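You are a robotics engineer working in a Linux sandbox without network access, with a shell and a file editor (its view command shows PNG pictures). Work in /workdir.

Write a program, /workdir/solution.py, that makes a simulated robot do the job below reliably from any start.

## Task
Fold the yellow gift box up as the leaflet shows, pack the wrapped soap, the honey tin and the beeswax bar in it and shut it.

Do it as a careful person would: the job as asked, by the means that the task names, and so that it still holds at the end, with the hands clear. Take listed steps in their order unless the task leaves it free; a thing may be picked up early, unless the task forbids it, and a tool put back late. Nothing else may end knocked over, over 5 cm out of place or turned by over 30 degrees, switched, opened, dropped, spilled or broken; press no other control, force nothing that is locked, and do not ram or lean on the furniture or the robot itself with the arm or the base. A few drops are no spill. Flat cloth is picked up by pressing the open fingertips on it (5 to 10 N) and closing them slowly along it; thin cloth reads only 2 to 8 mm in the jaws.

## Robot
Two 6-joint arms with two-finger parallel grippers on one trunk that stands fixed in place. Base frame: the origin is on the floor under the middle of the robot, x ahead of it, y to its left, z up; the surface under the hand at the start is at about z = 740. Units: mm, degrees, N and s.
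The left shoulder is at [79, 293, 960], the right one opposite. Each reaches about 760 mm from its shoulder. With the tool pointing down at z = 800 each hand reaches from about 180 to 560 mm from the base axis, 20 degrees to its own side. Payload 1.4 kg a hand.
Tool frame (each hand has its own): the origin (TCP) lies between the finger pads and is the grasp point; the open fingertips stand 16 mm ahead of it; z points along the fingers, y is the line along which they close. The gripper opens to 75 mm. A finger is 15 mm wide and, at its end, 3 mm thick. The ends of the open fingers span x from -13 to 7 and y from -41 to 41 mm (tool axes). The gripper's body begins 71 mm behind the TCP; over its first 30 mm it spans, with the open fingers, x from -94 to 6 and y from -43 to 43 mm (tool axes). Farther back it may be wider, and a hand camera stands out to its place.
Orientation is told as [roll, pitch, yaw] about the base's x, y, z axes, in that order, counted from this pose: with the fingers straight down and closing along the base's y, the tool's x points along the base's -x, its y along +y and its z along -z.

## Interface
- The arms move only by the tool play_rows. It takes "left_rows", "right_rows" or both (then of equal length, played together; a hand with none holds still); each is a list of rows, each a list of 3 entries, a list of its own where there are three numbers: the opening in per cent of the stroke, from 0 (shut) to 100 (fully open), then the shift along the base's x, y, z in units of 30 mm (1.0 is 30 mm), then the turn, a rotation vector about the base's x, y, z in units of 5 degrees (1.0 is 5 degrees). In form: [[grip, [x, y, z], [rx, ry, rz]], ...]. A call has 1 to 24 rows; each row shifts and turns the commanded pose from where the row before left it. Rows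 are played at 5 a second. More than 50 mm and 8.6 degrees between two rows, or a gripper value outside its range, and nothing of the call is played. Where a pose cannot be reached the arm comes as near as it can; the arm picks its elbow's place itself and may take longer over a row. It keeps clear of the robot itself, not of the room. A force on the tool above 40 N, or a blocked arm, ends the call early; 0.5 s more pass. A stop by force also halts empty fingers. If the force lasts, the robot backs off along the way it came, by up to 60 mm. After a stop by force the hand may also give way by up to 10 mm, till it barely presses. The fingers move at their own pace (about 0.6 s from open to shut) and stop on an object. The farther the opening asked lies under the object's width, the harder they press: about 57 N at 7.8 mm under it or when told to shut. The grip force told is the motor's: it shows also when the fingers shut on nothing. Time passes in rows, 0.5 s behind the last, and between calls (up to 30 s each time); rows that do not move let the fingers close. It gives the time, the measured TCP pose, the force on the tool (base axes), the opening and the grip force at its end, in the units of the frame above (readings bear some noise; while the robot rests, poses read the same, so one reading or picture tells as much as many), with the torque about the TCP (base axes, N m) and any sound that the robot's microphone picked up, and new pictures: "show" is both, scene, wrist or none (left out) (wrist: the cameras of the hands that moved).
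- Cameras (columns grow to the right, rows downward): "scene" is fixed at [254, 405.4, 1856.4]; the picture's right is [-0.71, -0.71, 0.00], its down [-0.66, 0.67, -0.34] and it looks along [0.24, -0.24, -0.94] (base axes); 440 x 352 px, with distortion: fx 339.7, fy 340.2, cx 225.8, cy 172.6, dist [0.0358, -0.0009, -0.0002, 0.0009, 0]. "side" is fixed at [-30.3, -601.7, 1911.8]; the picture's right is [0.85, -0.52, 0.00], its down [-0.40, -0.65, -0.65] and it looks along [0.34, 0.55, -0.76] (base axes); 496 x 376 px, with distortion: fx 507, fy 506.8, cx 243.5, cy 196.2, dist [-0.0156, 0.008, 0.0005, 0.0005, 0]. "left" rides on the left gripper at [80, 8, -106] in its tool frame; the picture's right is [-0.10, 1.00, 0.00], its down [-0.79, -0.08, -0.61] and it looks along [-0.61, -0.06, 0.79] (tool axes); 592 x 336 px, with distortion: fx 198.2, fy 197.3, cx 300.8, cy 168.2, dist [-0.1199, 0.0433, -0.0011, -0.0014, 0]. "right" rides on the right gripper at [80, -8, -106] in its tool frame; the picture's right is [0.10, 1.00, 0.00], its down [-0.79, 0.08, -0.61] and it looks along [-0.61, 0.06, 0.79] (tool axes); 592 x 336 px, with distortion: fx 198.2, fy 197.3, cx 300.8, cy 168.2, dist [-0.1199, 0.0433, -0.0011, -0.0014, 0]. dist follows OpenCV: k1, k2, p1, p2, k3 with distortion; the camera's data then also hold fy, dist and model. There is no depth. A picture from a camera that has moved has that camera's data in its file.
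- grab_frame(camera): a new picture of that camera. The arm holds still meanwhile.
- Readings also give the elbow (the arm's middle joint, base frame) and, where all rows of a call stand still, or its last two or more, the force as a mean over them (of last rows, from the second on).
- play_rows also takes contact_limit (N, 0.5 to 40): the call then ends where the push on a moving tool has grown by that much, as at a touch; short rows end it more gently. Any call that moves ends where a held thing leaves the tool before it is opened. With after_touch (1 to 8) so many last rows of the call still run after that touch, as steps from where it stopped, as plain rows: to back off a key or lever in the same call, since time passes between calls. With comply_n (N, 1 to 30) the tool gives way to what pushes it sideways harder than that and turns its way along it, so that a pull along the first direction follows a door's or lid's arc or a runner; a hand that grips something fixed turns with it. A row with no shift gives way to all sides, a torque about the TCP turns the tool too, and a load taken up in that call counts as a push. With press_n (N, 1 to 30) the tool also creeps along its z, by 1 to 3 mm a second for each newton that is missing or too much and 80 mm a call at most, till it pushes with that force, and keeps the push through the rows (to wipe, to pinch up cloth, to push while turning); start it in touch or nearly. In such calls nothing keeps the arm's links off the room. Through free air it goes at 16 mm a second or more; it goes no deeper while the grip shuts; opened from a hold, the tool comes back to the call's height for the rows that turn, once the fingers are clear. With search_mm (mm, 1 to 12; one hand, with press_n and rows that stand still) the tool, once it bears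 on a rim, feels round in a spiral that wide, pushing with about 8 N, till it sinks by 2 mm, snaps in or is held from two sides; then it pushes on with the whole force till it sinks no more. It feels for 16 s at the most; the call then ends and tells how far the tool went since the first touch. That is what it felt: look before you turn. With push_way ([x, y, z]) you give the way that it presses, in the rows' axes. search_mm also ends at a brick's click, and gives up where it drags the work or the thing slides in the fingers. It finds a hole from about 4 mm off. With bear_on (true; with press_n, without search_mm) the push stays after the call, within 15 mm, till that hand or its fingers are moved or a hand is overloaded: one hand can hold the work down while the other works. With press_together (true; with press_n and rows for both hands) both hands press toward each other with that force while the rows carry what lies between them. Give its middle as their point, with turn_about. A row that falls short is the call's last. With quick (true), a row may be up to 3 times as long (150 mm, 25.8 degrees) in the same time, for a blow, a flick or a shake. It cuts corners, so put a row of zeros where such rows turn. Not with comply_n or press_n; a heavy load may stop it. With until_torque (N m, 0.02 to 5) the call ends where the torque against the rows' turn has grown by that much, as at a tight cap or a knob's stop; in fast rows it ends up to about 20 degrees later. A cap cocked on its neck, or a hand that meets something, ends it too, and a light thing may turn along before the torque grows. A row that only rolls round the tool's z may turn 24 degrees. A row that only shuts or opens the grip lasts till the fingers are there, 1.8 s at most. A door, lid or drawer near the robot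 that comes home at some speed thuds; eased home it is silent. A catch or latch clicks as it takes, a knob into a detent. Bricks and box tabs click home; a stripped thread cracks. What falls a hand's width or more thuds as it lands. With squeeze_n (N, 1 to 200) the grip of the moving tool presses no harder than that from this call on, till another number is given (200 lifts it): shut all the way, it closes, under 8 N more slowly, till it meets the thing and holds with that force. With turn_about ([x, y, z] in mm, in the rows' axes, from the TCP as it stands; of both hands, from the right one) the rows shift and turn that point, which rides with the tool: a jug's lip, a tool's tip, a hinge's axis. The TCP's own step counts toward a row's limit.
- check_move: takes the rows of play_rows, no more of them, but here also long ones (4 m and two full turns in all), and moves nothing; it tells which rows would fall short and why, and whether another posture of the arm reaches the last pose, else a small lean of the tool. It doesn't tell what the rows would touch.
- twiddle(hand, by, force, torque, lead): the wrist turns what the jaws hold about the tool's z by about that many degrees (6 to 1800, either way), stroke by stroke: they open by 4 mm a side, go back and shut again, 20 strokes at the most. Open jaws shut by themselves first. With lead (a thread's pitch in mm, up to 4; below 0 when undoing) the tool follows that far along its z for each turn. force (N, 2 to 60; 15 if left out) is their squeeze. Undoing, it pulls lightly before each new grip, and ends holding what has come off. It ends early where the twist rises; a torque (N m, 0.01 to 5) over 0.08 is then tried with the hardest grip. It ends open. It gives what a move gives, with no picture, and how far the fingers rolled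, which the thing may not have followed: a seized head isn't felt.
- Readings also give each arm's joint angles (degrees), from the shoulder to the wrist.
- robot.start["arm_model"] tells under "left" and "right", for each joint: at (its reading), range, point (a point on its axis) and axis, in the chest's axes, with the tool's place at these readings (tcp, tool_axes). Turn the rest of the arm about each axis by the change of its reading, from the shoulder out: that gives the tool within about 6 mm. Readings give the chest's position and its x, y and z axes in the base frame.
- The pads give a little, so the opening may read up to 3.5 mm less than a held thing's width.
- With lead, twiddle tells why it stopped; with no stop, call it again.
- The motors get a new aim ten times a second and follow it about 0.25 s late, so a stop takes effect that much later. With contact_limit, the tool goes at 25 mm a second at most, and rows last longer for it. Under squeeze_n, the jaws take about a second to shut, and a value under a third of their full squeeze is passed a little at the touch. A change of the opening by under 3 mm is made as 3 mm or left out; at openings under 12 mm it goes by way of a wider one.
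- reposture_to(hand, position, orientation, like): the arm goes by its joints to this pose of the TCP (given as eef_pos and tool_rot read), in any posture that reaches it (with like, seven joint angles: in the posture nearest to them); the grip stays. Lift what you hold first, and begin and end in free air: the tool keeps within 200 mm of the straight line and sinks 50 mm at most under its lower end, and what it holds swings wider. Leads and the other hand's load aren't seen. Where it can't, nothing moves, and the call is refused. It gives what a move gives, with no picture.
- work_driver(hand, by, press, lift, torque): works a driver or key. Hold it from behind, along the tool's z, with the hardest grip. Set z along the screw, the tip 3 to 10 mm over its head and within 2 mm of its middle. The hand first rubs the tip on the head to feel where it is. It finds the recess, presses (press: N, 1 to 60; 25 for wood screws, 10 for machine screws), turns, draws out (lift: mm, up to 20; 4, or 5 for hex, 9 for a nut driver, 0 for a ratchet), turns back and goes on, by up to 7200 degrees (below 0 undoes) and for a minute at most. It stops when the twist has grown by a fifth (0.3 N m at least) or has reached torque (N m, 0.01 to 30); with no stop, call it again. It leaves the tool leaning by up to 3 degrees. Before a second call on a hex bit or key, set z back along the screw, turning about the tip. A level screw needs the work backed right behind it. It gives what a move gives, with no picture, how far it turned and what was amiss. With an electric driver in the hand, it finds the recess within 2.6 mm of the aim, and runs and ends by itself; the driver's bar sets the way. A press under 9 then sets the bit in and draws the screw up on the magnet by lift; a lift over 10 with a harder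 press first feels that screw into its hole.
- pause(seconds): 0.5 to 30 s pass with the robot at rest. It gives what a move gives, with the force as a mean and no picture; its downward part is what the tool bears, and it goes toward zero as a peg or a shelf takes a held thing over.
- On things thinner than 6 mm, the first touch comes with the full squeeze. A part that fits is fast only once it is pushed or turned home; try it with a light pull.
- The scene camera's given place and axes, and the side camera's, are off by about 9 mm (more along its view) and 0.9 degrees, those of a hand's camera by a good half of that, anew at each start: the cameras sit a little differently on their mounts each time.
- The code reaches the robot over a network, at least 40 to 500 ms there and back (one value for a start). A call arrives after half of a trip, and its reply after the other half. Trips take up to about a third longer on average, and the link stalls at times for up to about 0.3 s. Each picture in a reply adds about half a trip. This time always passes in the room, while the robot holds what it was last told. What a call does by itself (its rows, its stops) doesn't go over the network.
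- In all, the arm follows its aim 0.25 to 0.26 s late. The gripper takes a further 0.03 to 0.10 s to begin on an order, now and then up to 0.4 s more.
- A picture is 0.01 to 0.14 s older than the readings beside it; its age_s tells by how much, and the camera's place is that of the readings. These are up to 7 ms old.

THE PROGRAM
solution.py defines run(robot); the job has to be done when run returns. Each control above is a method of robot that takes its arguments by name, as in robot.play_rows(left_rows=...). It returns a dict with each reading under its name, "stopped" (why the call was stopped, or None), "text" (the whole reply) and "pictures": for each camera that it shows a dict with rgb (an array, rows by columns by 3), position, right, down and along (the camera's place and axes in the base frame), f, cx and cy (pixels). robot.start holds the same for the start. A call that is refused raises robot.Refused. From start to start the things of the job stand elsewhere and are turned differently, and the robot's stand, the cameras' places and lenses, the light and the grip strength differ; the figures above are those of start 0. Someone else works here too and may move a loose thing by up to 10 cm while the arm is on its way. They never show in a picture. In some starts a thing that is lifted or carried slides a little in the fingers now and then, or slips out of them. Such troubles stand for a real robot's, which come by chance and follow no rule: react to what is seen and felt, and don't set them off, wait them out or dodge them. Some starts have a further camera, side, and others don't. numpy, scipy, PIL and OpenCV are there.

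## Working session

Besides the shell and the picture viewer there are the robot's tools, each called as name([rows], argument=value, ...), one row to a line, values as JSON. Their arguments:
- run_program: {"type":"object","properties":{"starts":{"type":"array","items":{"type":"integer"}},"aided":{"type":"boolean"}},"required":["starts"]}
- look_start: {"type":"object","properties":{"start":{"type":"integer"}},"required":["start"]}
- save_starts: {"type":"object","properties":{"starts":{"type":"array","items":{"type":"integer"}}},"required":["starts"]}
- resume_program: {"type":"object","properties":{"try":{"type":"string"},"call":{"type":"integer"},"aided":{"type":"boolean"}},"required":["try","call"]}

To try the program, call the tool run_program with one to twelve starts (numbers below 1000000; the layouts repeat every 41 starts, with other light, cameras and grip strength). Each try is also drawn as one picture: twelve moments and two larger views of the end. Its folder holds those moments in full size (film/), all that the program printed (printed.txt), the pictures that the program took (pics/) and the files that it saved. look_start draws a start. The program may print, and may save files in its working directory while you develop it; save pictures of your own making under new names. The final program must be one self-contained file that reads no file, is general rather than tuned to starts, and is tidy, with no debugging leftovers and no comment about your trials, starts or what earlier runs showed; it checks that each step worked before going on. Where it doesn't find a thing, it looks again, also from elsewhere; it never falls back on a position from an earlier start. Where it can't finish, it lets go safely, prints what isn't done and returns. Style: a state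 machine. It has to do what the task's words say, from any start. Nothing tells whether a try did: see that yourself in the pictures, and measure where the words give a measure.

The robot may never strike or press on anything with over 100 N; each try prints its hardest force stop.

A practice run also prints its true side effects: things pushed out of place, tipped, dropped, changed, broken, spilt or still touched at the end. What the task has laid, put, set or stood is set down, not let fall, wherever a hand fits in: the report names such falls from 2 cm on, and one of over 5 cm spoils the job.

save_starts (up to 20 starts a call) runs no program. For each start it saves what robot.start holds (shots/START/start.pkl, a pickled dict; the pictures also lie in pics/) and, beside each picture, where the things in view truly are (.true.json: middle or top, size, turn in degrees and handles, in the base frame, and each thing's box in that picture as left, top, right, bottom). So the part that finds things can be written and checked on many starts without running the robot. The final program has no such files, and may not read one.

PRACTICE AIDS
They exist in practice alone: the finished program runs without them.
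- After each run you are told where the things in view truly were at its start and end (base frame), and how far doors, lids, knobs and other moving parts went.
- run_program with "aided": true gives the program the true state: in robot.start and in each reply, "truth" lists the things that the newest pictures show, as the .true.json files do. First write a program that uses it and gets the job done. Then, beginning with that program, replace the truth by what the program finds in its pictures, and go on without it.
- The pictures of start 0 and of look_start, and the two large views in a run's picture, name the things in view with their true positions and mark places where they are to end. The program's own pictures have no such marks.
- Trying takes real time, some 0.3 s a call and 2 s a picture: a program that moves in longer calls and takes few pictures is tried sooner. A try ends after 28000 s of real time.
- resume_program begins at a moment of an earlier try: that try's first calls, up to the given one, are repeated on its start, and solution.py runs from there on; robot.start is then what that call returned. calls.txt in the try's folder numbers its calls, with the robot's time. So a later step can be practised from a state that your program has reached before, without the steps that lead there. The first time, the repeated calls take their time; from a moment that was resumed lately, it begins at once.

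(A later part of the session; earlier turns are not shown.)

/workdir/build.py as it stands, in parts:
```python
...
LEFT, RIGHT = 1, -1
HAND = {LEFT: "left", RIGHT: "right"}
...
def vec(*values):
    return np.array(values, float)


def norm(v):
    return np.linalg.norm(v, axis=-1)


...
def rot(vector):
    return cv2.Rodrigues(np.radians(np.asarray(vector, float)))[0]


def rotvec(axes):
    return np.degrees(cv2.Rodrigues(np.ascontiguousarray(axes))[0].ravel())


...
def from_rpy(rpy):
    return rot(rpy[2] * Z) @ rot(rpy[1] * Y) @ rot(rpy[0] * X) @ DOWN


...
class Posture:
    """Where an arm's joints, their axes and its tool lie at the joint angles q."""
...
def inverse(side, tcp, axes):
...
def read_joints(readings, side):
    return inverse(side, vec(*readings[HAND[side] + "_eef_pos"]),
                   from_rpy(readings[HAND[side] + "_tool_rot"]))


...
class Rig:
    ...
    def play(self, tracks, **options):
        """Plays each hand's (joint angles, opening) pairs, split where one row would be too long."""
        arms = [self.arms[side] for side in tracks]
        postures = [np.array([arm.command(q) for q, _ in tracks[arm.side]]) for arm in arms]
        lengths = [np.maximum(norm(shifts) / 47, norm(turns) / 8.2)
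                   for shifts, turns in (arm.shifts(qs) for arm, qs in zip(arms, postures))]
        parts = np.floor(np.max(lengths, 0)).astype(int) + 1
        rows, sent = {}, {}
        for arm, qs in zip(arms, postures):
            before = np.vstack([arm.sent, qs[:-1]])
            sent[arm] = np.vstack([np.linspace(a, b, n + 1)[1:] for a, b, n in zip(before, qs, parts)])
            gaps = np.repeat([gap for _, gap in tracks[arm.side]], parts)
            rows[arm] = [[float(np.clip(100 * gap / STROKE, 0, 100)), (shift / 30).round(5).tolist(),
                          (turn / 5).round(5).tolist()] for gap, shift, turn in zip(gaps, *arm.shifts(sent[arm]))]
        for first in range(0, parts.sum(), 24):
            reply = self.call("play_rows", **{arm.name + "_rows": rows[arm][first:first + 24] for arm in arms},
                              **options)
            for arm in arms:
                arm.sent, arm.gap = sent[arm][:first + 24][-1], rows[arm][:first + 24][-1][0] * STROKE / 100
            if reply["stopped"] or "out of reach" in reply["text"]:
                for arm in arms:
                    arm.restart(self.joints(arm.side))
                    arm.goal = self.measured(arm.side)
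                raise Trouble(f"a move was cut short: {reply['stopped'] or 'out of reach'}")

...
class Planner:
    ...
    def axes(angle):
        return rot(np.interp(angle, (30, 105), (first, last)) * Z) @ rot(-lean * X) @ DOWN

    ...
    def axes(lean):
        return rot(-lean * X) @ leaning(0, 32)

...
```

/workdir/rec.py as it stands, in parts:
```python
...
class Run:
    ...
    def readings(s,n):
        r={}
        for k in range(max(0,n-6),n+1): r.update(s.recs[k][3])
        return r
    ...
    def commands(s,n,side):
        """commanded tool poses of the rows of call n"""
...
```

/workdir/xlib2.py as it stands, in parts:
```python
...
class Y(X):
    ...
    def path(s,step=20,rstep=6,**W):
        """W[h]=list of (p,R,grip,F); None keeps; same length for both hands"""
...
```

```bash
cd /workdir
cut -c1-230 runs/058_start0/log.txt
```

```text
  0   0.0 SURVEY  at [400. 200.   0.]  | true 
  4   5.6   room dplace [-4.  -6.6 -0.2]  True edge 208 board [ 418.8 -205.6   72. ] [ 425. -204. -105.] [('soap', array([ -5. ,  -6.5, 179.3])), (' bar', array([ -6.5,  -6.6, 179.1])), (' tin', array([ -5. ,  -5.8, 234.2]))]
  4   5.6 CALIBRATE 1 at [367. 194. -10.]  | true 
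 23  34.5 CALIBRATE -1 at [367. 201. -10.]  | true 
 45  63.3   room dplace [-1.6  0.2 -0.1]  True edge 210 board [ 421.9 -199.1   72. ] [ 425. -204. -105.] [('soap', array([ -1.1,   0.5, 181.1])), (' bar', array([ -3.7,  -0.2, 179.2])), (' tin', array([ -2.4,   0.5, 139.1]))]
 45  63.3 CREASE_FRONT  at [369. 201. -10.]  | true 
 45  63.3   begin left grip_flat [0]
 48  70.4   look [1] dplace [-1.7  0.2 -0.1] 
 49  73.7   carry left flat [[394.0, 186.0, -20.0], [419.0, 171.0, -30.0]]
 55  81.5   look [1] dplace [-1.  -0.1 -0.7] F -0/0
 55  81.5 CREASE_FRONT  at [404. 181. -12.]  | true 
 55  81.5   begin left crease_front [43, 1, 35, 22.0]
 58  86.2   look [1] dplace [-1.  -0.2 -0.7] 
 67 111.7 RAISE_FRONT  at [404. 181. -12.]  | true F17
 68 117.2   begin right press [33, 25, 16]
 71 121.5   look [-1] dplace [-2.1  0.2 -0.6] 
 72 124.9   begin left raise_front [16, 70]
 75 126.0   look [1] dplace [-2.  -0.8 -0.6] 
 87 147.9   look [1] dplace [-1.5 -0.8  0.3] F 83/84 Rfe -0/-6 Lfe -1/-6
 87 147.9 RAISE_BACK  at [402. 181. -12.]  | true F84 Rfe-6 Lfe-6
 87 147.9   begin left grip_front [45, 0, -1]
 90 151.8   look [1] dplace [-1.4 -0.8  0.3] 
 92 156.5   carry left front [[401.0, 191.0, -16.0], [400.0, 200.0, -20.0]]
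 93 158.6   begin right raise_back []
 96 160.5   look [-1] dplace [-1.5 -0.5 -0.6] 
100 169.5   begin left press [0, 140, 18]
105 174.6   look [1] dplace [-1.7 -0.5 -0.1] B 13/4 Lid 0/6
114 196.2   look [-1] dplace [-1.5 -1.2 -0.4] B 62/59 Lid -2/5
114 196.2 FOLD_EARS -1 at [392. 201. -23.]  | true F84 B59 Rfe-6 Lfe-5 Rw4 Lid5
114 196.2   begin left grip_front [45, 0, -1]
117 199.8   look [1] dplace [-1.8 -1.  -0.4] 
119 204.4   carry left front [[406.0, 210.0, -12.0], [420.0, 220.0, 0.0]]
121 207.6   begin right fold_ear ['front']
124 210.9   look [-1] dplace [-1.   0.9  0.1] 
133 223.3   look [-1] dplace [-2.4 -0.3 -0. ] Rfe 78/81
133 223.3   begin right fold_ear ['back']
136 226.2   look [-1] dplace [-2.3 -0.5  0. ] 
145 238.6   look [-1] dplace [-1.7 -0.6 -0.3] B 53/52 Rbe 74/73
145 238.6 CREASE_FLAP -1 at [418. 219.  -0.] {'l': 'front'} | true F89 B52 Rfe81 Rbe73 Lfe-5 Rw4
145 238.6   begin right crease_flap []
148 241.7   look [-1] dplace [-1.7 -0.6 -0.2] 
161 262.0   look [-1] dplace [-2.6 -0.3 -0.5] Ro 35/35 Rbe 78/73
161 262.0 FOLD_EARS 1 at [416. 219.  -1.] {'l': 'front'} | true F89 B52 Ro35 Rfe83 Rbe73 Lfe-5 Rw4
163 266.4   begin right grip_front [50, -30, 1]
167 271.8   look [-1] dplace [-3.3 -0.1 -0.7] Rbe 78/73
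169 276.8   carry right front [[438.0, 199.0, 5.0], [460.0, 180.0, 10.0]]
171 280.1   begin left fold_ear ['front']
174 283.1   look [1] dplace [-2.9 -0.3 -0.7] Rbe 79/73
181 293.8   look [1] dplace [-2.7 -0.9 -0.1] F 84/89 Rbe 80/73 Lfe 78/79
181 293.8   begin left fold_ear ['back']
184 296.6   look [1] dplace [-2.6 -0.8 -0.1] F 84/89 Rbe 81/73
192 308.2   look [1] dplace [-2.6 -0.1  0.2] F 83/89 B 51/51 Rbe 81/73 Lbe 77/72
192 308.2 CREASE_FLAP 1 at [457. 181.  10.] {'r': 'front'} | true F89 B51 Ro27 Rfe81 Rbe73 Lfe79 Lbe72 Rw4
192 308.2   begin left crease_flap []
195 311.6   look [1] dplace [-2.6 -0.4  0.3] F 83/89 Rbe 81/73
208 332.0   look [1] dplace [-2.6 -0.1  0.2] Rbe 83/72 Lo 35/34 Lbe 78/72
208 332.0 ROLL_WALL -1 at [458. 179.  10.] {'r': 'front'} | true F88 B51 Ro27 Rfe81 Rbe72 Lfe82 Lo34 Lbe72 Rw4
208 332.0   begin left hold_back_ear []
211 335.9   look [1] dplace [-2.2 -0.3  0.2] Rbe 82/72 Lbe 78/72
214 341.2   begin right roll_wall []
219 348.1   look [-1] dplace [-2.1  0.1  0.3] Rbe 82/72
231 376.5 ROLL_WALL 1 at [459. 180.  10.] {'r': 'wall'} | true F88 B88 Ro90 Rfe90 Rbe90 Lfe79 Lo31 Rt81 Lbe80 Ri99
232 377.7   begin left roll_wall []
235 380.4   look [1] dplace [-1.4 -1.8  1.1] Lbe 89/80
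246 406.1 PACK beeswax bar at [458. 178.  10.] {'l': 'latch'} | true F89 B88 Ro90 Rfe90 Rbe90 Lfe90 Lo90 Rt80 Lbe90 Lt82 Ri99 Li98
246 406.1   begin left grip_wall [52]
251 411.2   look [1] dplace [-0.9 -0.2  0.5] 
253 415.5   carry left wall [[459.0, 129.0, 10.0], [460.0, 80.0, 10.0]]
259 424.2   pick beeswax bar right [ 421.7 -205.7   77.6] ((30, 0),) true [[425.0, -204.0, 756.0], -101.0]
268 440.1   look [-1] dplace [-1.8 -1.   0.1] 
273 447.9 PACK wrapped soap at [461.  81.  10.]  | true F89 B89 Ro90 Rfe90 Rbe90 Lfe90 Lo90 Rt80 Lbe90 Lt81 Ri99 Li98 Rw3
281 455.6   pick wrapped soap right [ 506.9 -224.3   71.3] ((30, 0),) true [[510.0, -228.0, 756.0], -108.0]
289 468.6   look [-1] dplace [-5.6 -1.4 -0. ] 
294 476.4 PACK honey tin at [462.  81.  10.]  | true F89 B89 Ro90 Rfe90 Rbe90 Lfe90 Lo90 Rt80 Lbe90 Lt81 Ri99 Li98 Rw3
296 478.8   pick honey tin right [ 333.1 -180.4   54.3] ((30, 0),) true [[338.0, -181.0, 757.0], -105.0]
301 485.2 TROUBLE the right hand has stopped 18 mm short ['pack', 'f', 'pick', 'follow', 'follow', 'verify']
310 494.6   look [1, -1] dplace [-2.4  0.7  0.4] Rw 1/3 Lw -3/0 Lid 1/-2 Tk -3/0
310 494.6 PACK honey tin at [467.  83.  10.]  | true F89 B89 Ro90 Rfe90 Rbe90 Lfe90 Lo90 Rt80 Lbe90 Lt81 Ri99 Li98 Rw3
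328 513.0   pick honey tin right [ 370.8 -194.8  282.6] ((30, 0),) true [[376.0, -196.0, 757.0], -104.0]
337 527.1   look [-1] dplace [-2.4  0.6  0.4] 
342 534.5 CREASE_TUCK  at [467.  83.  10.]  | true F89 B89 Ro90 Rfe90 Rbe90 Lfe90 Lo90 Rt80 Lbe90 Lt81 Ri99 Li98 Rw3
342 534.5   begin left grip_wall [52]
346 541.0   look [1] dplace [-3.7  0.7 -0.5] 
348 545.2   carry left wall [[493.0, 101.0, 0.0], [520.0, 120.0, -10.0]]
351 549.4   begin right crease_tuck []
354 553.3   look [-1] dplace [-3.5 -0.6  0.6] 
372 581.5   look [-1] dplace [-3.7 -1.3  0.3] Lid -10/-14 Tk 80/81
372 581.5 FOLD_WING -1 at [520. 117. -11.] {'l': 'wall'} | true F90 B91 Ro90 Rfe90 Rbe90 Lfe90 Lo90 Rt80 Lbe90 Lt81 Ri99 Li99 Lid-14 Tk81
373 583.9   begin right fold_wing []
376 587.4   look [-1] dplace [-3.7 -1.2  0.2] 
395 611.0   look [-1] dplace [-4.2 -0.8 -0.5] Rw 99/94
395 611.0 FOLD_WING 1 at [522. 120. -10.] {'l': 'wall'} | true F90 B90 Ro90 Rfe90 Rbe90 Lfe90 Lo90 Rt80 Lbe90 Lt81 Ri99 Li99 Rw94 Lid-14 Tk80
397 615.3   begin right grip_wall [52]
401 621.1   look [-1] dplace [-4.6 -1.5 -0.4] 
403 625.5   carry right wall [[521.0, 100.0, 20.0], [520.0, 80.0, 50.0]]
405 631.1   begin left fold_wing []
408 633.8   look [1] dplace [-2.5 -1.8 -0.5] 
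427 656.6   look [1] dplace [-2.9 -0.2 -0.3] Lw 95/95
427 656.6 SHUT_LID  at [522.  82.  50.] {'r': 'wall'} | true F90 B91 Ro90 Rfe90 Rbe90 Lfe90 Lo90 Rt79 Lbe90 Lt81 Ri102 Li99 Rw94 Lw95 Lid-14 Tk79
428 659.2   begin left shut_lid []
431 661.5   look [1] dplace [-2.7 -0.5 -0.3] 
455 696.0   look [1] dplace [-3.   1.4 -0.1] Lid 89/91
455 696.0 FINISH  at [523.  86.  49.]  | true F89 B91 Ro90 Rfe90 Rbe90 Lfe90 Lo90 Rt78 Lbe90 Lt81 Ri101 Li99 Rw94 Lw95 Lid91 Tk88
459 704.7   look [] dplace [-2.8  1.1 -0. ] Lid 96/91
459 704.7 DONE  at [523.  86.  49.]  | true F89 B91 Ro90 Rfe90 Rbe90 Lfe90 Lo90 Rt78 Lbe90 Lt81 Ri101 Li99 Rw94 Lw95 Lid91 Tk88
```

View /workdir/runs/058_start0/film.png

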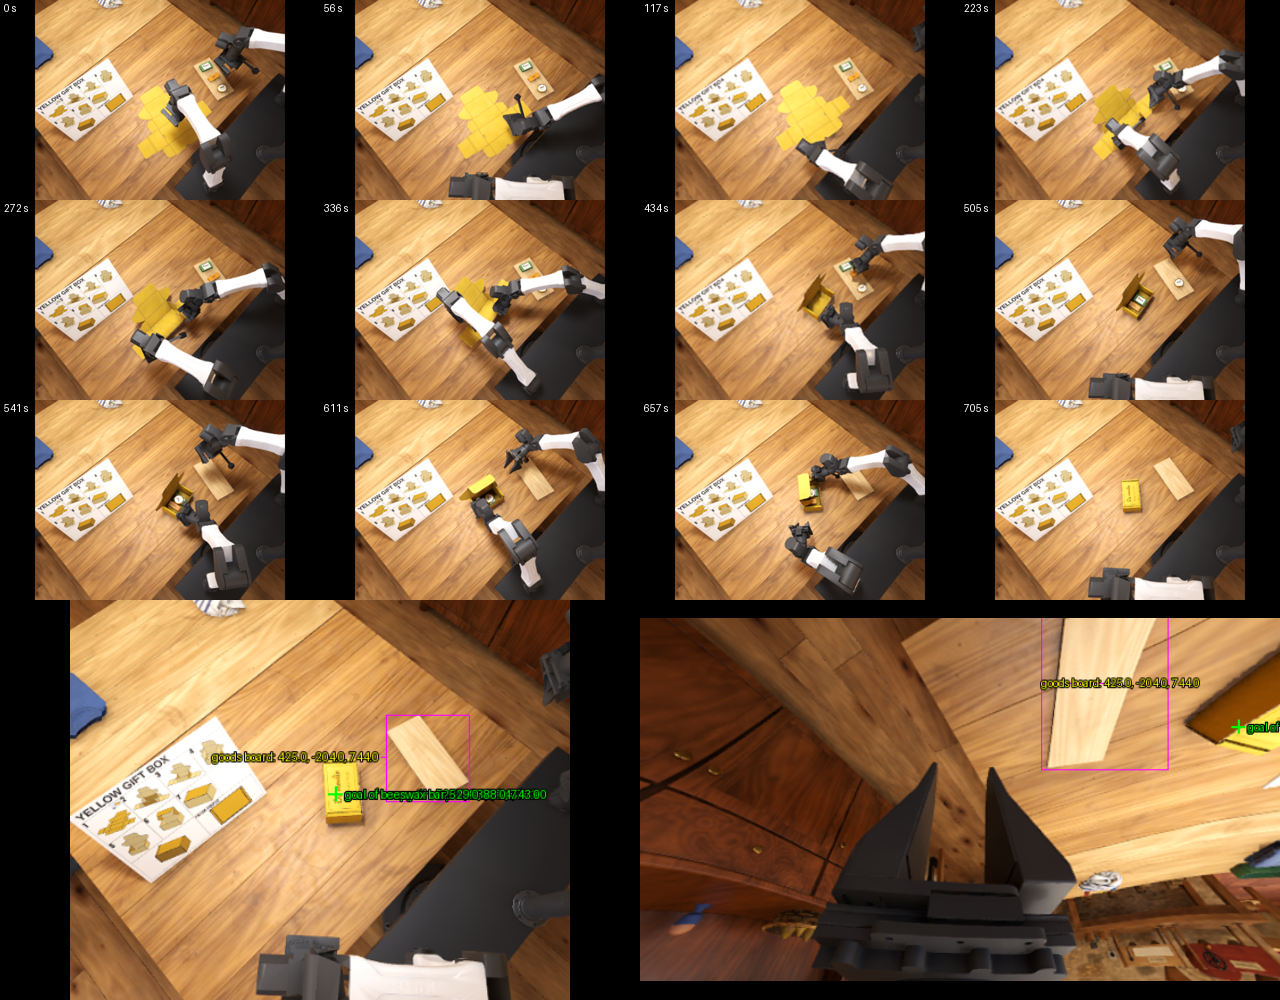

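```bash
cd /workdir; for s in 3 26 11 13 16 29; do echo == $s; grep -v "look\|room\|CALIB\|SURV" runs/058_start$s/log.txt | awk '/RAISE_BACK/{exit} {print}' | cut -c1-170 | sed 's/a move was cut short: //; s/; the commanded.*//'; done; sed -n 1,60p rec.py
```

```text
== 3
 44  51.4 CREASE_FRONT  at [496. 238. -42.]  | true 
 44  51.4   begin left grip_flat [0]
 48  60.8   carry left flat [[476.0, 253.0, -30.0], [456.0, 268.0, -17.0]]
 54  68.5 CREASE_FRONT  at [469. 260. -40.]  | true 
 54  68.5   begin left crease_front [34, -1, 35, 22.0]
 66  96.1 RAISE_FRONT  at [469. 260. -41.]  | true F10
 67  98.2   begin right press [33, 25, 16]
 71 106.8 TROUBLE stopped in row 11 (right hand): the arm was blocked
 80 117.3 RAISE_FRONT  at [467. 261. -40.]  | true F10
 81 124.1   begin right press [33, 25, 16]
 85 132.7 TROUBLE stopped in row 11 (right hand): the arm was blocked
 94 143.2 RAISE_FRONT  at [467. 262. -40.]  | true F10
 95 149.7   begin right press [33, 25, 16]
 99 158.4 TROUBLE stopped in row 11 (right hand): the arm was blocked
108 168.9 RAISE_FRONT  at [467. 262. -40.]  | true F10
109 174.5   begin right press [33, 25, 16]
113 183.2 TROUBLE stopped in row 11 (right hand): the arm was blocked
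== 26
 45  65.5 CREASE_FRONT  at [487. 258. -30.]  | true 
 45  65.5   begin left crease_front [34, 1, -35, 20]
 57  98.3 RAISE_FRONT  at [487. 258. -30.]  | true F11
 58 103.7   begin right press [33, 25, 16]
 62 112.7 TROUBLE stopped in row 11 (right hand): the arm was blocked
 71 124.2 RAISE_FRONT  at [485. 259. -31.]  | true F11
 72 131.2   begin right press [33, 25, 16]
 76 140.4 TROUBLE stopped in row 11 (right hand): the arm was blocked
 85 151.8 RAISE_FRONT  at [485. 259. -31.]  | true F11
 86 159.1   begin right press [33, 25, 16]
 90 168.3 TROUBLE stopped in row 11 (right hand): the arm was blocked
 99 179.6 RAISE_FRONT  at [485. 259. -31.]  | true F11
100 186.7   begin right press [33, 25, 16]
104 195.8 TROUBLE stopped in row 11 (right hand): the arm was blocked
== 11
 45  48.6 CREASE_FRONT  at [322. 238.   2.]  | true 
 45  48.6   begin left grip_flat [0]
 49  58.6   carry left flat [[367.0, 253.0, -5.0], [412.0, 268.0, -13.0]]
 55  66.2 CREASE_FRONT  at [381. 261.  -3.]  | true 
 55  66.2   begin left grip_flat [0]
 59  75.1   carry left flat [[366.0, 311.0, -18.0], [351.0, 361.0, -33.0]]
 66  84.4 CREASE_FRONT  at [357. 313. -14.]  | true 
 66  84.4   begin left grip_flat [0]
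 70  92.7   carry left flat [[352.0, 343.0, -27.0], [347.0, 373.0, -39.0]]
 76 100.2 CREASE_FRONT  at [350. 342. -22.]  | true 
 76 100.2   begin left crease_front [52, -1, 35, 26.0]
 85 124.1 TROUBLE the left fingers are 55.3 mm apart, not 60 to 75.0 ['crease_front', 'follow', 'follow', 'verify']
 94 130.7 CREASE_FRONT  at [347. 344. -22.]  | true 
 94 130.7   begin left crease_front [52, -1, 35, 28]
104 160.2 RAISE_FRONT  at [348. 344. -22.]  | true F21
105 162.2   begin right press [33, 25, 16]
109 171.1 TROUBLE stopped in row 11 (right hand): the arm was blocked
118 181.7 RAISE_FRONT  at [345. 345. -21.]  | true F21
119 187.4   begin right press [33, 25, 16]
123 196.3 TROUBLE stopped in row 11 (right hand): the arm was blocked
132 206.8 RAISE_FRONT  at [345. 344. -21.]  | true F21
133 212.6   begin right press [33, 25, 16]
137 221.6 TROUBLE stopped in row 11 (right hand): the arm was blocked
== 13
 45  57.4 CREASE_FRONT  at [468. 256. -51.]  | true 
 45  57.4   begin left grip_flat [0]
 49  67.6   carry left flat [[458.0, 256.0, -36.0], [448.0, 256.0, -21.0]]
 56  76.4 CREASE_FRONT  at [460. 255. -50.]  | true 
 56  76.4   begin left crease_front [43, -1, -35, 22.0]
 68 102.3 TROUBLE stopped in row 1 (left hand): the force on the tool passed its limit at 40 N (the readings are from after the stop)
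 76 107.8 CREASE_FRONT  at [459. 256. -50.]  | true F19
 76 107.8   begin left crease_front [43, -1, -35, 26.0]
 88 136.9 TROUBLE stopped in row 2 (left hand): the force on the tool passed its limit at 40 N (the readings are from after the stop)
 96 142.4 CREASE_FRONT  at [458. 259. -50.]  | true F20
 96 142.4   begin left crease_front [43, -1, -35, 28]
107 174.7 RAISE_FRONT  at [458. 259. -50.]  | true F20
108 176.8   begin right press [33, 25, 16]
112 185.4 TROUBLE stopped in row 11 (right hand): the arm was blocked
121 196.6 RAISE_FRONT  at [454. 261. -49.]  | true F20
122 202.3   begin right press [33, 25, 16]
126 210.9 TROUBLE stopped in row 11 (right hand): the arm was blocked
== 16
 45  56.4 CREASE_FRONT  at [372. 196.  -6.]  | true 
 45  56.4   begin left grip_flat [0]
 49  66.0   carry left flat [[407.0, 211.0, -14.0], [442.0, 226.0, -21.0]]
 55  73.6 CREASE_FRONT  at [417. 219.  -7.]  | true 
 55  73.6   begin left crease_front [43, 1, 35, 22.0]
 65 100.6 RAISE_FRONT  at [417. 220.  -7.]  | true F17
 66 106.3   begin right press [33, 25, 16]
 70 114.1 TROUBLE stopped in row 10 (right hand): the arm was blocked
 79 124.5 RAISE_FRONT  at [414. 219.  -7.]  | true F17
 80 131.4   begin right press [33, 25, 16]
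 84 139.4 TROUBLE stopped in row 10 (right hand): the arm was blocked
 93 150.0 RAISE_FRONT  at [415. 219.  -7.]  | true F17
 93 150.0   begin left grip_flat [0]
 97 162.4   carry left flat [[420.0, 239.0, -20.0], [425.0, 259.0, -32.0]]
103 170.0 RAISE_FRONT  at [424. 248.  -9.]  | true F17
104 174.5   begin right press [33, 25, 16]
108 182.7 TROUBLE stopped in row 10 (right hand): the arm was blocked
117 193.4 RAISE_FRONT  at [424. 248.  -9.]  | true F17
118 199.2   begin right press [33, 25, 16]
122 206.9   begin left raise_front [25, 70]
== 29
 44  59.9 CREASE_FRONT  at [383. 301. -17.]  | true 
 44  59.9   begin left crease_front [43, -1, 35, 20]
 54  88.0 RAISE_FRONT  at [384. 301. -17.]  | true F16
 55  90.3   begin right press [33, 25, 16]
 59  99.7 TROUBLE stopped in row 11 (right hand): the arm was blocked
 68 110.8 RAISE_FRONT  at [381. 302. -17.]  | true F16
 69 116.7   begin right press [33, 25, 16]
 73 126.0 TROUBLE stopped in row 11 (right hand): the arm was blocked
 82 137.2 RAISE_FRONT  at [381. 302. -17.]  | true F16
 82 137.2   begin left grip_flat [0]
 86 149.6   carry left flat [[411.0, 282.0, -19.0], [441.0, 262.0, -22.0]]
 92 157.1 RAISE_FRONT  at [426. 271. -19.]  | true F16
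 93 161.8   begin right press [33, 25, 16]
 97 170.3   begin left raise_front [25, 70]
import os
os.environ.setdefault('OMP_NUM_THREADS','1');os.environ.setdefault('OPENBLAS_NUM_THREADS','1')
import pickle,json,glob,time,sys
for f in('a_geom','b_vision','c_motion','d_ops','e_job'): exec(compile(open('src/%s.py'%f).read(),'src/%s.py'%f,'exec'))
np.set_printoptions(precision=1,suppress=True,linewidth=200)
_d=open('dev.py').read();exec(_d[_d.index('TN = '):_d.index('class Cap')])
class Run:
    def __init__(s,name):
        s.dir='runs/'+name;recs,s.looks=pickle.load(open(s.dir+'/record.pkl','rb'))
        s.recs=[]
        for r in recs:
            while len(s.recs)<r[0]: s.recs.append((len(s.recs),'refused',{},{'stopped':None,'text':''}))
            s.recs.append(r)
        fs=sorted(f for f in glob.glob(s.dir+'/pics/*.png') if '/000_' not in f)
        s.files=dict(zip([r[0] for r in s.recs if r[1]=='grab_frame'],sorted(fs,key=lambda f:int(os.path.basename(f).split('_')[0]))))
    def readings(s,n):
        r={}
        for k in range(max(0,n-6),n+1): r.update(s.recs[k][3])
        return r
    def view(s,n):
        c,p=next(iter(s.recs[n][3]['pictures'].items()));v=View(c,{**p,'rgb':cv2.imread(s.files[n])[...,::-1].copy()},s.readings(n));v.call=n;return v
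    def views_after(s,n):
        o=[]
        while n+1<len(s.recs) and s.recs[n+1][1]=='grab_frame' and s.recs[n+1][2]['camera'] not in [v.name for v in o]: n+=1;o.append(s.view(n))
        return o
    def belief(s,n):
        l=[l for l in s.looks if l['n']<=n][-1];B=Belief();B.mean,B.cov=l['mean'].copy(),l['cov'].copy();return B
    def truth(s,n):
        F={k:0. for k in FOLDS};pl=None
        for k in range(n+1):
            for t in s.recs[k][3].get('truth') or []:
                m=t['name'].replace('yellow gift box','').strip()
                if m in TN: F[TN[m]]=t['now']
                if t['name']=='yellow gift box': pl=vec(*t['centre'][:2],(t['yaw']+180)%180-90)
        return pl,F
    def commands(s,n,side):
        """commanded tool poses of the rows of call n"""
        h=HAND[side];p,R=None,None
        for k in range(n+1):
            _,name,a,r=s.recs[k];out=[]
            for g,d,w in a.get(h+'_rows',[]) if name=='play_rows' else []:
                p=p+30*vec(*d);R=rot(5*vec(*w))@R;out.append((p,R,g*.75))
            if k==0 or r['stopped'] or 'out of reach' in r['text'] or a.get('hand')==h: p,R=vec(*r[h+'_eef_pos']),from_rpy(r[h+'_tool_rot'])
        return out
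def draw(B,v,scale=1,feat=False,dots=True):
    im=v.rgb[...,::-1].copy() if not feat else cv2.applyColorMap(np.uint8(np.clip((v.gold+.2)/.7,0,1)*255),cv2.COLORMAP_TURBO)
    im=cv2.resize(im,None,fx=scale,fy=scale,interpolation=cv2.INTER_CUBIC);cam=B.camera(v)
    for r in B.rims(): cv2.polylines(im,[np.int32(((v.project(cam,r)+.5)*scale-.5)*8)],True,(255,120,0),1,cv2.LINE_AA,3)
    return im
def crop(B,v,size=420,rad=300,**k):
    if v.side: return draw(B,v,1,**k)
    cam=B.camera(v);c=placed(B.place,vec(40,0,30)[None])[0];u=v.project(cam,c);r=rad/norm(c-cam[1])*v.focal[0];sc=size/2/r
    im=cv2.copyMakeBorder(draw(B,v,sc,**k),size,size,size,size,0);x,y=np.int32(u*sc+size/2);return im[y:y+size,x:x+size]
def sheet(ims,cols,out='v/m.png'):
    rows=[ims[k:k+cols] for k in range(0,len(ims),cols)];W=max(sum(i.shape[1] for i in r) for r in rows);o=[]
    for r in rows:
        a=np.zeros((max(i.shape[0] for i in r),W,3),np.uint8);x=0
        for i in r: a[:i.shape[0],x:x+i.shape[1]]=i;x+=i.shape[1]
        o.append(a)
    cv2.imwrite(out,np.vstack(o))
```

```bash
cd /workdir; cat > d11.py <<'EOF'
from rec import *
def show(name,n,side,all=False):
    R=Run(name);c=R.commands(n,side);r=R.readings(n);h=HAND[side];p=vec(*r[h+'_eef_pos']);q=read_joints(r,side)
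    import re
    m=re.search(r'row (\d+)',r['stopped'] or '');k=int(m[1])-1 if m else len(c)-1
    qc=inverse(side,c[k][0],c[k][1]);A=Posture(side,q)
    print(name,n,'row',k+1,'of',len(c),'cmd-meas',c[k][0]-p,'|%.0f|'%norm(c[k][0]-p),'rot %.0f'%norm(rotvec(c[k][1]@A.axes.T)),'dq',qc-q,'q',q,'F',r[h+'_wrist_force'],(r['stopped'] or '')[18:70])
    if all:
        for x in c: print('    ',x[0],inverse(side,x[0],x[1]))
if __name__=='__main__':
  for s,n in ((3,71),(3,85),(26,62),(11,109),(13,112),(16,70),(16,108),(16,122),(29,59),(29,97),(0,72)): show('058_start%d'%s,n,RIGHT)
  show('058_start3',71,RIGHT,True)
  print(Run('058_start3').recs[71][3]['text'])
EOF
python3 d11.py
```

```text
058_start3 71 row 11 of 11 cmd-meas [ -47.4  -65.8 -101.2] |130| rot 20 dq [-0.2  5.2  3.  11.4 -1.6  2.2] q [ 49.4  67.2  68.5  -1.7  -1.5 -86.7] F [-0.5, 0.4, 1.2] (right hand): the arm was blocked; the commanded pos
058_start3 85 row 11 of 11 cmd-meas [ -48.3  -63.9 -103.1] |131| rot 19 dq [-0.   5.6  3.2 10.4 -1.6  1.8] q [ 49.2  67.   68.2  -0.7  -1.6 -86.3] F [1.0, 1.8, 1.1] (right hand): the arm was blocked; the commanded pos
058_start26 62 row 11 of 11 cmd-meas [ -48.5  -55.3 -106.3] |129| rot 19 dq [ 0.3  5.4  2.8 11.1 -2.2  1.6] q [ 46.1  72.7  56.    1.7   6.5 -78.4] F [-0.7, 0.0, 1.2] (right hand): the arm was blocked; the commanded pos
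058_start11 109 row 11 of 11 cmd-meas [ -33.9  -66.9 -106.6] |130| rot 19 dq [ 0.1  5.4  3.  10.9 -2.1  1.8] q [ 59.5  71.7  57.8   2.4   4.4 -86.2] F [-1.3, -0.7, 0.2] (right hand): the arm was blocked; the commanded pos
058_start13 112 row 11 of 11 cmd-meas [ -45.8  -64.6 -104.7] |131| rot 20 dq [-0.   5.1  2.8 12.1 -1.   2. ] q [ 52.3  63.5  76.   -8.4  -8.  -97.3] F [-0.6, -1.1, 0.2] (right hand): the arm was blocked; the commanded pos
058_start16 70 row 10 of 10 cmd-meas [ -43.7  -62.7 -102.9] |128| rot 20 dq [ 0.2  6.6  2.5 10.  -7.2  2.6] q [ 42.2  68.5  64.6   7.   25.8 -56.9] F [1.5, 1.3, -1.7] (right hand): the arm was blocked; the commanded pos
058_start16 108 row 10 of 10 cmd-meas [ -44.1  -61.6 -105.5] |130| rot 20 dq [ 0.4  6.   3.4  9.6 -6.6  2.3] q [ 43.9  75.1  51.1  12.7  23.8 -59.7] F [3.3, 2.8, -0.8] (right hand): the arm was blocked; the commanded pos
058_start16 122 row 10 of 10 cmd-meas [-40.  -57.  -98.3] |120| rot 17 dq [ 0.1  6.1  3.1  7.8 -5.4  1.8] q [ 44.1  75.3  51.   14.8  22.5 -59.3] F [-3.8, -3.0, 15.5] 
058_start29 59 row 11 of 11 cmd-meas [ -38.3  -64.  -105.3] |129| rot 19 dq [ 0.2  5.6  3.5  9.7 -3.3  2.1] q [ 53.7  70.3  60.3   2.6  11.7 -74.6] F [-0.8, 0.0, 1.1] (right hand): the arm was blocked; the commanded pos
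058_start29 97 row 10 of 10 cmd-meas [-39.3 -57.6 -97. ] |119| rot 18 dq [ 0.1  5.6  2.5  9.5 -3.2  1.8] q [ 48.7  70.8  60.8   3.5  13.4 -72.1] F [-4.2, -5.8, 13.8] 
058_start0 72 row 10 of 10 cmd-meas [-45.4 -61.2 -90.7] |118| rot 18 dq [ 0.   5.8  3.5  8.6 -6.1  2.5] q [ 41.1  60.1  83.3  -4.2  22.6 -54.5] F [-0.4, -0.2, 14.8] 
058_start3 71 row 11 of 11 cmd-meas [ -47.4  -65.8 -101.2] |130| rot 20 dq [-0.2  5.2  3.  11.4 -1.6  2.2] q [ 49.4  67.2  68.5  -1.7  -1.5 -86.7] F [-0.5, 0.4, 1.2] (right hand): the arm was blocked; the commanded pos
     [416.9 180.4 804.6] [ 49.8  50.9  88.8  -4.4  -2.3 -86.5]
     [428.5 190.9 789.2] [ 49.6  55.9  82.7  -2.9  -2.1 -86.3]
     [440.6 202.1 775.6] [ 49.3  60.9  75.9  -1.3  -1.9 -86.1]
     [452.7 213.3 762. ] [ 49.1  66.3  68.3   1.   -1.7 -85.9]
     [453.3 214.2 755.1] [ 49.2  67.4  68.1  -0.3  -1.8 -85.9]
     [453.3 214.2 755.1] [ 49.2  67.4  68.1  -0.3  -1.8 -85.9]
     [445.  203.  734.1] [ 49.2  68.3  68.8   1.7  -2.1 -85.6]
     [436.1 191.2 714.1] [ 49.2  69.3  69.6   3.7  -2.5 -85.3]
     [418.4 168.9 679.8] [ 49.2  71.1  70.8   7.3  -2.8 -84.9]
     [406.  153.3 659.1] [ 49.2  72.3  71.5   9.6  -3.1 -84.5]
     [405.4 152.6 658.2] [ 49.2  72.4  71.5   9.7  -3.1 -84.5]
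t: 106.8
left_eef_pos: [365.9, 383.8, 832.9]
left_tool_rot: [-28.2, 8.0, 29.1]
left_wrist_force: [0.1, -0.2, 1.3]
left_moment: [0.01, 0.01, -0.02]
left_finger_gap: 0.0
left_gripper_force: 41.6
left_joint angles: [-29.6, 34.2, 0.0, 101.5, 52.6, 61.8, -0.5]
left_elbow: [207.1, 382.9, 1178.0]
right_eef_pos: [452.8, 218.4, 759.4]
right_tool_rot: [45.9, -3.4, -39.4]
right_wrist_force: [-0.5, 0.4, 1.2]
right_moment: [0.12, -0.04, -0.03]
right_finger_gap: 0.0
right_gripper_force: 41.8
right_joint angles: [49.3, 67.1, 0.0, 68.7, -1.8, 91.4, 86.7]
right_elbow: [232.1, -99.9, 1062.9]
right joints allow a turn about the tool's z of: [30.0, -210.0]
chest position: [0.0, -0.1, 959.7]
chest axes: [[1.0, 0.0, 0.0], [0.0, 1.0, 0.0], [0.0, 0.0, 1.0]]
stops so far: 1
stopped in row 11 (right hand): the arm was blocked; the commanded pose is now the measured one
```

```bash
cd /workdir; cat > d12.py <<'EOF'
from rec import *
import re
rows=[]
for d in sorted(glob.glob('runs/05[6-9]_start*')+glob.glob('runs/06*_start*')):
    if not os.path.exists(d+'/record.pkl'): continue
    R=Run(d[5:])
    for side in HAND:
        h=HAND[side];p=Rm=None;last={}
        for k,(_,name,a,r) in enumerate(R.recs):
            last.update(r);out=[]
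            for g,dd,w in a.get(h+'_rows',[]) if name=='play_rows' else []:
                p=p+30*vec(*dd);Rm=rot(5*vec(*w))@Rm;out.append((p,Rm))
            if out:
                m=re.search(r'row (\d+)',r['stopped'] or '');j=int(m[1])-1 if m else len(out)-1
                bl='blocked' in (r['stopped'] or '') and h in r['stopped']
                q=read_joints(last,side);qc=inverse(side,*out[j]);e=norm(out[j][0]-vec(*last[h+'_eef_pos']))
                if bl or e>95: rows.append((e,bl,d[5:],k,h,j+1,len(out),norm(rotvec(out[j][1]@Posture(side,q).axes.T)),qc-q,norm(vec(*last[h+'_wrist_force']))))
            if k==0 or r['stopped'] or 'out of reach' in r['text'] or a.get('hand')==h: p,Rm=vec(*last[h+'_eef_pos']),from_rpy(last[h+'_tool_rot'])
rows.sort(key=lambda r:r[0])
for r in rows:
    if r[1] or r[0]>112 or np.abs(r[8]).max()>9: print('%.0f'%r[0],'BLOCK' if r[1] else '     ',r[2],r[3],r[4][0],'%d/%d'%r[5:7],'rot %.0f'%r[7],r[8],'F%.0f'%r[9])
EOF
python3 d12.py
```

```text
42 BLOCK 056_start9 63 l 7/7 rot 8 [-0.9  2.   8.1 -7.6  0.6  8.3] F2
96       058_start30 316 l 5/5 rot 18 [-0.5  4.3  3.5 10.2 -2.2 -0.2] F15
96       058_start13 88 l 2/17 rot 15 [ -0.3   6.7   1.6 -19.1  -3.    5.9] F1
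97       058_start8 428 l 2/2 rot 18 [-0.1  3.8  2.6 11.4  0.1  1.8] F10
97       057_start0 31 l 3/3 rot 21 [ -0.2   6.3   2.4 -13.   19.6  -4.6] F29
97       058_start30 234 l 5/5 rot 18 [-0.   3.8  4.  10.  -0.1 -0.4] F11
99       057_start30 8 l 3/3 rot 18 [ 0.1  4.1  2.2 12.   0.2 -0.8] F13
99       058_start11 102 l 15/15 rot 18 [ -0.1   5.7   0.3 -21.1  -2.2   5.5] F27
99       057_start30 21 l 3/3 rot 18 [-0.   5.3  2.7  9.5  8.6 -2.9] F20
100       057_start19 13 l 3/3 rot 18 [  0.3   6.8   3.3  -0.3 -15.6   3.8] F23
100       057_start19 27 l 3/3 rot 18 [-0.2  6.1  3.5  2.2 15.  -4.2] F21
105 BLOCK 058_start16 484 l 2/2 rot 21 [-0.3  3.5  2.6 14.   0.3  2.2] F1
105       058_start29 273 l 5/5 rot 20 [-0.2  6.4  3.8  9.7 -3.1  0.5] F25
106       058_start30 60 r 10/10 rot 17 [ 0.4  5.9  3.   6.4 -9.2  2.3] F16
107       057_start19 28 l 3/3 rot 19 [-0.3  6.6  3.7  2.5 16.3 -4.5] F23
108       057_start19 14 l 3/3 rot 19 [  0.2   7.4   3.7  -0.4 -16.5   4.2] F25
110       057_start30 22 l 3/3 rot 20 [-0.1  5.8  3.  10.5  9.4 -3.5] F20
110       058_start25 71 r 10/10 rot 16 [  0.    6.3   3.6   3.6 -10.5   2.8] F18
112       058_start25 92 r 10/10 rot 16 [  0.2   6.2   3.9   4.3 -10.    2.2] F19
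112       057_start30 9 l 3/3 rot 21 [ 0.2  4.6  2.7 13.2  0.2 -1. ] F15
115       057_start19 15 l 3/3 rot 20 [  0.1   7.8   4.   -0.4 -17.6   4.5] F28
115       057_start19 29 l 3/3 rot 21 [-0.3  7.3  3.6  3.  17.7 -4.8] F24
116       058_start8 63 r 10/10 rot 19 [-0.1  5.8  3.1  9.6 -6.4  2.5] F15
116       058_start21 60 r 10/10 rot 17 [ 0.3  5.5  4.3  6.4 -7.4  1.8] F14
117       058_start25 114 r 10/10 rot 18 [ 0.   6.7  2.9  7.4 -8.7  2.4] F18
118 BLOCK 058_start30 235 l 5/5 rot 23 [-0.   4.3  4.1 14.3 -0.2 -0.7] F2
118       058_start25 134 r 10/10 rot 18 [ 0.2  6.4  3.6  7.4 -7.9  2.1] F16
118       057_start30 23 l 3/3 rot 22 [-0.1  6.4  3.2 11.2 10.5 -3.7] F21
118       058_start0 72 r 10/10 rot 18 [ 0.   5.8  3.5  8.6 -6.1  2.5] F15
119       058_start29 97 r 10/10 rot 18 [ 0.1  5.6  2.5  9.5 -3.2  1.8] F16
120       058_start16 122 r 10/10 rot 17 [ 0.1  6.1  3.1  7.8 -5.4  1.8] F16
123       057_start19 16 l 3/3 rot 22 [  0.2   8.3   4.3  -0.3 -18.9   4.8] F29
124       057_start19 30 l 3/3 rot 23 [-0.2  7.9  3.8  3.3 19.  -5.4] F28
128 BLOCK 058_start16 70 r 10/10 rot 20 [ 0.2  6.6  2.5 10.  -7.2  2.6] F3
129 BLOCK 058_start16 84 r 10/10 rot 19 [ 0.3  6.1  4.   8.7 -7.6  2.4] F2
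129       057_start30 24 l 3/3 rot 24 [-0.1  6.8  3.6 12.2 11.7 -4.1] F23
129 BLOCK 058_start29 59 r 11/11 rot 19 [ 0.2  5.6  3.5  9.7 -3.3  2.1] F1
129 BLOCK 058_start26 62 r 11/11 rot 19 [ 0.3  5.4  2.8 11.1 -2.2  1.6] F1
129 BLOCK 058_start26 90 r 11/11 rot 19 [ 0.2  5.8  2.6 10.5 -2.2  1.8] F2
130 BLOCK 058_start3 71 r 11/11 rot 20 [-0.2  5.2  3.  11.4 -1.6  2.2] F1
130 BLOCK 058_start26 104 r 11/11 rot 19 [ 0.2  5.6  2.7 10.7 -2.2  1.7] F2
130 BLOCK 058_start16 108 r 10/10 rot 20 [ 0.4  6.   3.4  9.6 -6.6  2.3] F4
130 BLOCK 058_start3 99 r 11/11 rot 20 [-0.1  5.6  2.4 11.7 -1.9  1.8] F2
130 BLOCK 058_start11 109 r 11/11 rot 19 [ 0.1  5.4  3.  10.9 -2.1  1.8] F1
130 BLOCK 058_start3 113 r 11/11 rot 20 [-0.1  5.4  2.9 11.4 -2.1  1.9] F2
131 BLOCK 058_start3 85 r 11/11 rot 19 [-0.   5.6  3.2 10.4 -1.6  1.8] F2
131       057_start19 31 l 3/3 rot 24 [-0.3  8.1  4.4  3.1 20.2 -5.7] F28
131 BLOCK 058_start29 73 r 11/11 rot 20 [ 0.4  5.7  3.  11.  -3.6  2. ] F1
131 BLOCK 058_start13 126 r 11/11 rot 20 [-0.1  5.4  2.7 11.6 -0.4  1.9] F1
131 BLOCK 058_start13 112 r 11/11 rot 20 [-0.   5.1  2.8 12.1 -1.   2. ] F1
131 BLOCK 058_start26 76 r 11/11 rot 20 [ 0.2  5.4  3.1 10.9 -2.3  1.6] F1
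132 BLOCK 058_start11 123 r 11/11 rot 20 [ 0.2  5.4  3.2 10.8 -2.3  1.7] F1
133 BLOCK 058_start11 137 r 11/11 rot 20 [ 0.3  5.4  3.5 10.7 -2.5  1.7] F2
139 BLOCK 057_start30 10 l 3/3 rot 26 [ 0.1  5.5  3.4 16.7  0.1 -1.2] F2
140       057_start30 25 l 3/3 rot 26 [-0.1  7.3  3.9 13.3 12.6 -4.4] F25
143       056_start30 65 r 12/12 rot 22 [ -0.    8.    4.4   7.6 -11.9   3.5] F21
147       057_start30 26 l 3/3 rot 28 [-0.2  7.4  4.3 14.2 13.6 -4.7] F25
170 BLOCK 056_start8 90 r 12/12 rot 29 [  0.1   8.8   4.   15.  -10.2   3.7] F4
171 BLOCK 057_start30 27 l 3/3 rot 33 [-0.2  9.   4.1 17.6 16.5 -5.8] F4
171 BLOCK 056_start8 63 r 12/12 rot 28 [  0.1   8.7   4.2  14.9 -10.1   4.2] F2
172 BLOCK 056_start8 104 r 12/12 rot 29 [  0.2   8.5   4.7  14.8 -10.4   3.6] F1
178 BLOCK 056_start25 73 r 12/12 rot 29 [  0.4   9.5   4.   14.2 -12.9   3.6] F3
229 BLOCK 056_start2 116 r 12/12 rot 35 [ 0.2 11.3  3.9 19.9 -9.2  4.4] F13
235 BLOCK 056_start19 93 r 12/12 rot 37 [ 0.3 11.3  3.7 21.2 -7.7  4.3] F12
249 BLOCK 056_start13 80 r 12/12 rot 40 [-0.2 11.   4.3 23.8 -0.8  4. ] F9
250 BLOCK 056_start13 108 r 12/12 rot 41 [-0.4 11.1  3.7 25.1 -0.8  4.2] F9
251 BLOCK 056_start13 94 r 12/12 rot 40 [-0.3 10.7  4.7 24.1 -1.   4.1] F9
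252 BLOCK 056_start19 65 r 12/12 rot 39 [ 0.1 11.2  4.3 23.1 -7.3  4.7] F11
254 BLOCK 056_start19 79 r 12/12 rot 39 [ 0.3 11.1  4.8 22.7 -7.8  4.4] F9
```

```bash
cd /workdir; grep -h "blocked" runs/05[6-8]*/trace.txt | grep -v TROUBLE | sed 's/.*stopped in//; s/; the comm.*//' | sort | uniq -c; grep -n "blocked" runs/057*/trace.txt | grep -v TROUBLE | cut -c1-200; sed -n '/ROLL_WALL 1/,$p' runs/058_start30/trace.txt | cut -c1-200 | head -60
```

```text
      3  row 10 (right hand): the arm was blocked
     15  row 11 (right hand): the arm was blocked
     11  row 12 (right hand): the arm was blocked
      1  row 2 (left hand): the arm was blocked (hand on something outside)
      2  row 3 (left hand): the arm was blocked
      2  row 3 (left hand): the arm was blocked (hand on something outside)
      1  row 5 (left hand): the arm was blocked
      1  row 7 (left hand): the arm was blocked (arm near the robot's body)
runs/057_start30/trace.txt:16: 10  52.4  play_ L3       g0.0/75.0  stopped in row 3 (left hand): the arm was blocked (hand on something outside); the commanded pose is now the measured one
runs/057_start30/trace.txt:17: 10  52.4 a move was cut short: stopped in row 3 (left hand): the arm was blocked (hand on something outside); the commanded pose is now the measured one
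runs/057_start30/trace.txt:45: 27  75.8  play_ L3       g0.0/75.0  stopped in row 3 (left hand): the arm was blocked; the commanded pose is now the measured one
runs/057_start30/trace.txt:46: 27  75.8 a move was cut short: stopped in row 3 (left hand): the arm was blocked; the commanded pose is now the measured one
224 347.6 ROLL_WALL 1 at [458. 181.  10.] {'r': 'wall'} | true Rfe90 F88 Ri98 Lfe81 Ro90 Rt83 Lo33 Rbe90 B90 Rw4 Lbe83 Lid-7
225 348.7  play_ R1       g32.2/9.0  
225 348.7   begin left roll_wall []
226 351.6  play_ L11      g8.1/9.0  
228 351.6   look [1] dplace [-2.2 -0.5  0.3] Lfe 75/81 Lbe 89/83
229 357.1  play_ L22      g62.1/9.0 Lo83 Lt4 Li4 
230 362.6  play_ L24      g26.5/9.0 Lfe90 Lo90 Lt99 Li61 Lbe90 box[461. 179.   9.] t0 
231 364.4  play_ L6       g18.9/9.0 Lo89 Lt86 Li81 
232 365.7  play_ L3 10    g18.9/9.0 Lt84 Li84 
233 368.1  play_ L9 3     g20.2/9.0 Li84 
234 369.8  play_ L5       g21.4/9.0  
235 371.9  play_ L5       g22.3/9.0 Lt82 Li86 box[464. 179.   9.] t1 stopped in row 5 (left hand): the arm was blocked; the commanded pose is now the measured one
235 371.9 TROUBLE a move was cut short: stopped in row 5 (left hand): the arm was blocked; the commanded pose is now the measured one ['roll_wall', 'follow', 'follow', 'flush', 'play']
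236 372.8  play_ L1       g22.3/9.0  box[461. 180.   9.] t0 
237 374.9  play_ L6 200   g46.2/9.0 Lfe85 Lo50 Lt56 Li50 box[460. 180.   9.] t0 
238 375.9  play_ R2       g46.2/9.0  box[480. 194.   9.] t5 
239 378.0  play_ R6 200   g46.2/32.9 Rt82 Lo48 Lt56 Li49 Lbe85 box[475. 192.   8.] t0 
240 378.8  repos          g46.2/32.9  
241 379.7  repos          g46.2/32.9  
242 384.3  play_ R20      g46.2/32.9  
243 387.0  play_ L10      g46.2/32.9  
247 387.0   fit ok ['scene', 'side', 'left', 'right'] 557/654 chi 26
247 387.0   look [1, -1] dplace [-3.4 -0.5  1.4] Lfe 36/84 Lo 73/48 Lt -0/56 Li -0/49 Rw 3/4 Lbe -21/85 Lw -1/1 Lid -10/-7 Tk 6/0
247 387.0 FOLD_EARS 1 at [472. 192.   9.]  | true Rfe89 F88 Ri97 Lfe84 Ro90 Rt82 Lo48 Rbe90 B89 Lt56 Li49 Rw4 Lbe85 Lid-7
247 387.0   begin right grip_front [50, -30, 1]
248 394.3  play_ R19      g46.2/35.9  
250 394.3   look [-1] dplace [-3.7  0.1  1.3] Lfe 36/84 Lo 73/48 Lt 0/56 Li -0/49 Lbe -21/85 Tk 6/0
251 396.5  play_ R5       g46.2/35.9  
252 398.3  play_ R1 40    g46.2/2.3  box[474. 192.   8.] t0 
253 399.4  play_ R2       g46.2/2.3  
253 399.4   begin left fold_ear ['front']
254 402.0  play_ L10      g0.0/2.3  
256 402.0   look [1] dplace [-4.4 -0.9  1.3] Lfe 36/85 Lo 73/48 Lt 0/56 Li 0/49 Lbe -21/85 Tk 5/0
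257 404.0  play_ L4       g0.0/2.3  
258 406.4  play_ L9       g0.0/2.3 F90 Lfe90 Lo90 Lbe90 box[476. 185.   7.] t0 
259 407.3  play_ L1       g0.0/2.3 F90 box[476. 177.   7.] t0 
260 408.1  play_ L1       g0.0/2.3  box[476. 173.   6.] t0 
261 411.8  pause 3        g0.0/2.3  
262 413.8  play_ L7       g0.0/2.3 Lfe87 Lo50 Lbe86 
265 413.8   fit ok ['scene', 'side', 'left'] 271/361 chi 26
265 413.8   look [1] dplace [-4.6  3.9  1.5] Lfe 66/87 Lo 75/50 Lt 0/55 Li 0/49 Lbe -19/86
265 413.8   begin left fold_ear ['back']
266 416.6  play_ L6       g0.0/2.3  
268 416.6   look [1] dplace [-4.9  2.8  1.4] Lfe 66/87 Lo 75/50 Lt 0/55 Li 0/49 Lbe -18/86
269 418.6  play_ L4       g0.0/2.3  
270 419.4  play_ L1       g0.0/2.3  
271 422.5  play_ L12      g0.0/2.3 Lfe90 Lo90 Lbe90 box[477. 172.   5.] t0 
272 423.3  play_ L1       g0.0/2.3  box[479. 168.   4.] t0 
273 424.4  play_ L1       g0.0/2.3  box[479. 165.   3.] t0 
274 428.0  pause 3        g0.0/2.3  
275 430.0  play_ L7       g0.0/2.3 Lfe87 Lo51 Lbe86 box[477. 167.   5.] t0 
278 430.0   look [1] dplace [-6.1  2.   0.6] Lfe 66/87 Lo 74/51 B 89/89 Lt 0/55 Li 1/49 Lbe -1/86
278 430.0 FOLD_EARS 1 at [471. 169.   6.] {'r': 'front'} | true Rfe89 F91 Ri97 Lfe87 Ro90 Rt82 Lo51 Rbe90 B89 Lt55 Li49 Rw4 Lbe86 Lid-7
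278 430.0   carry right front [[475.0, 164.0, 8.0], [480.0, 160.0, 10.0]]
279 433.8  play_ R9       g0.0/2.3 F90 Lfe86 Lo52 box[476. 184.  12.] t2 
280 434.6  play_ R1       g0.0/2.3  box[475. 184.  12.] t2 
281 435.5  play_ R1       g0.0/2.3  box[475. 184.  12.] t2 
281 435.5   begin left fold_ear ['back']
282 437.3  play_ L6       g0.0/2.3 Lo51 box[475. 184.  13.] t2 
283 437.3  grab_ scene    g-1.0/-1.0  box[475. 184.  13.] t2 
```

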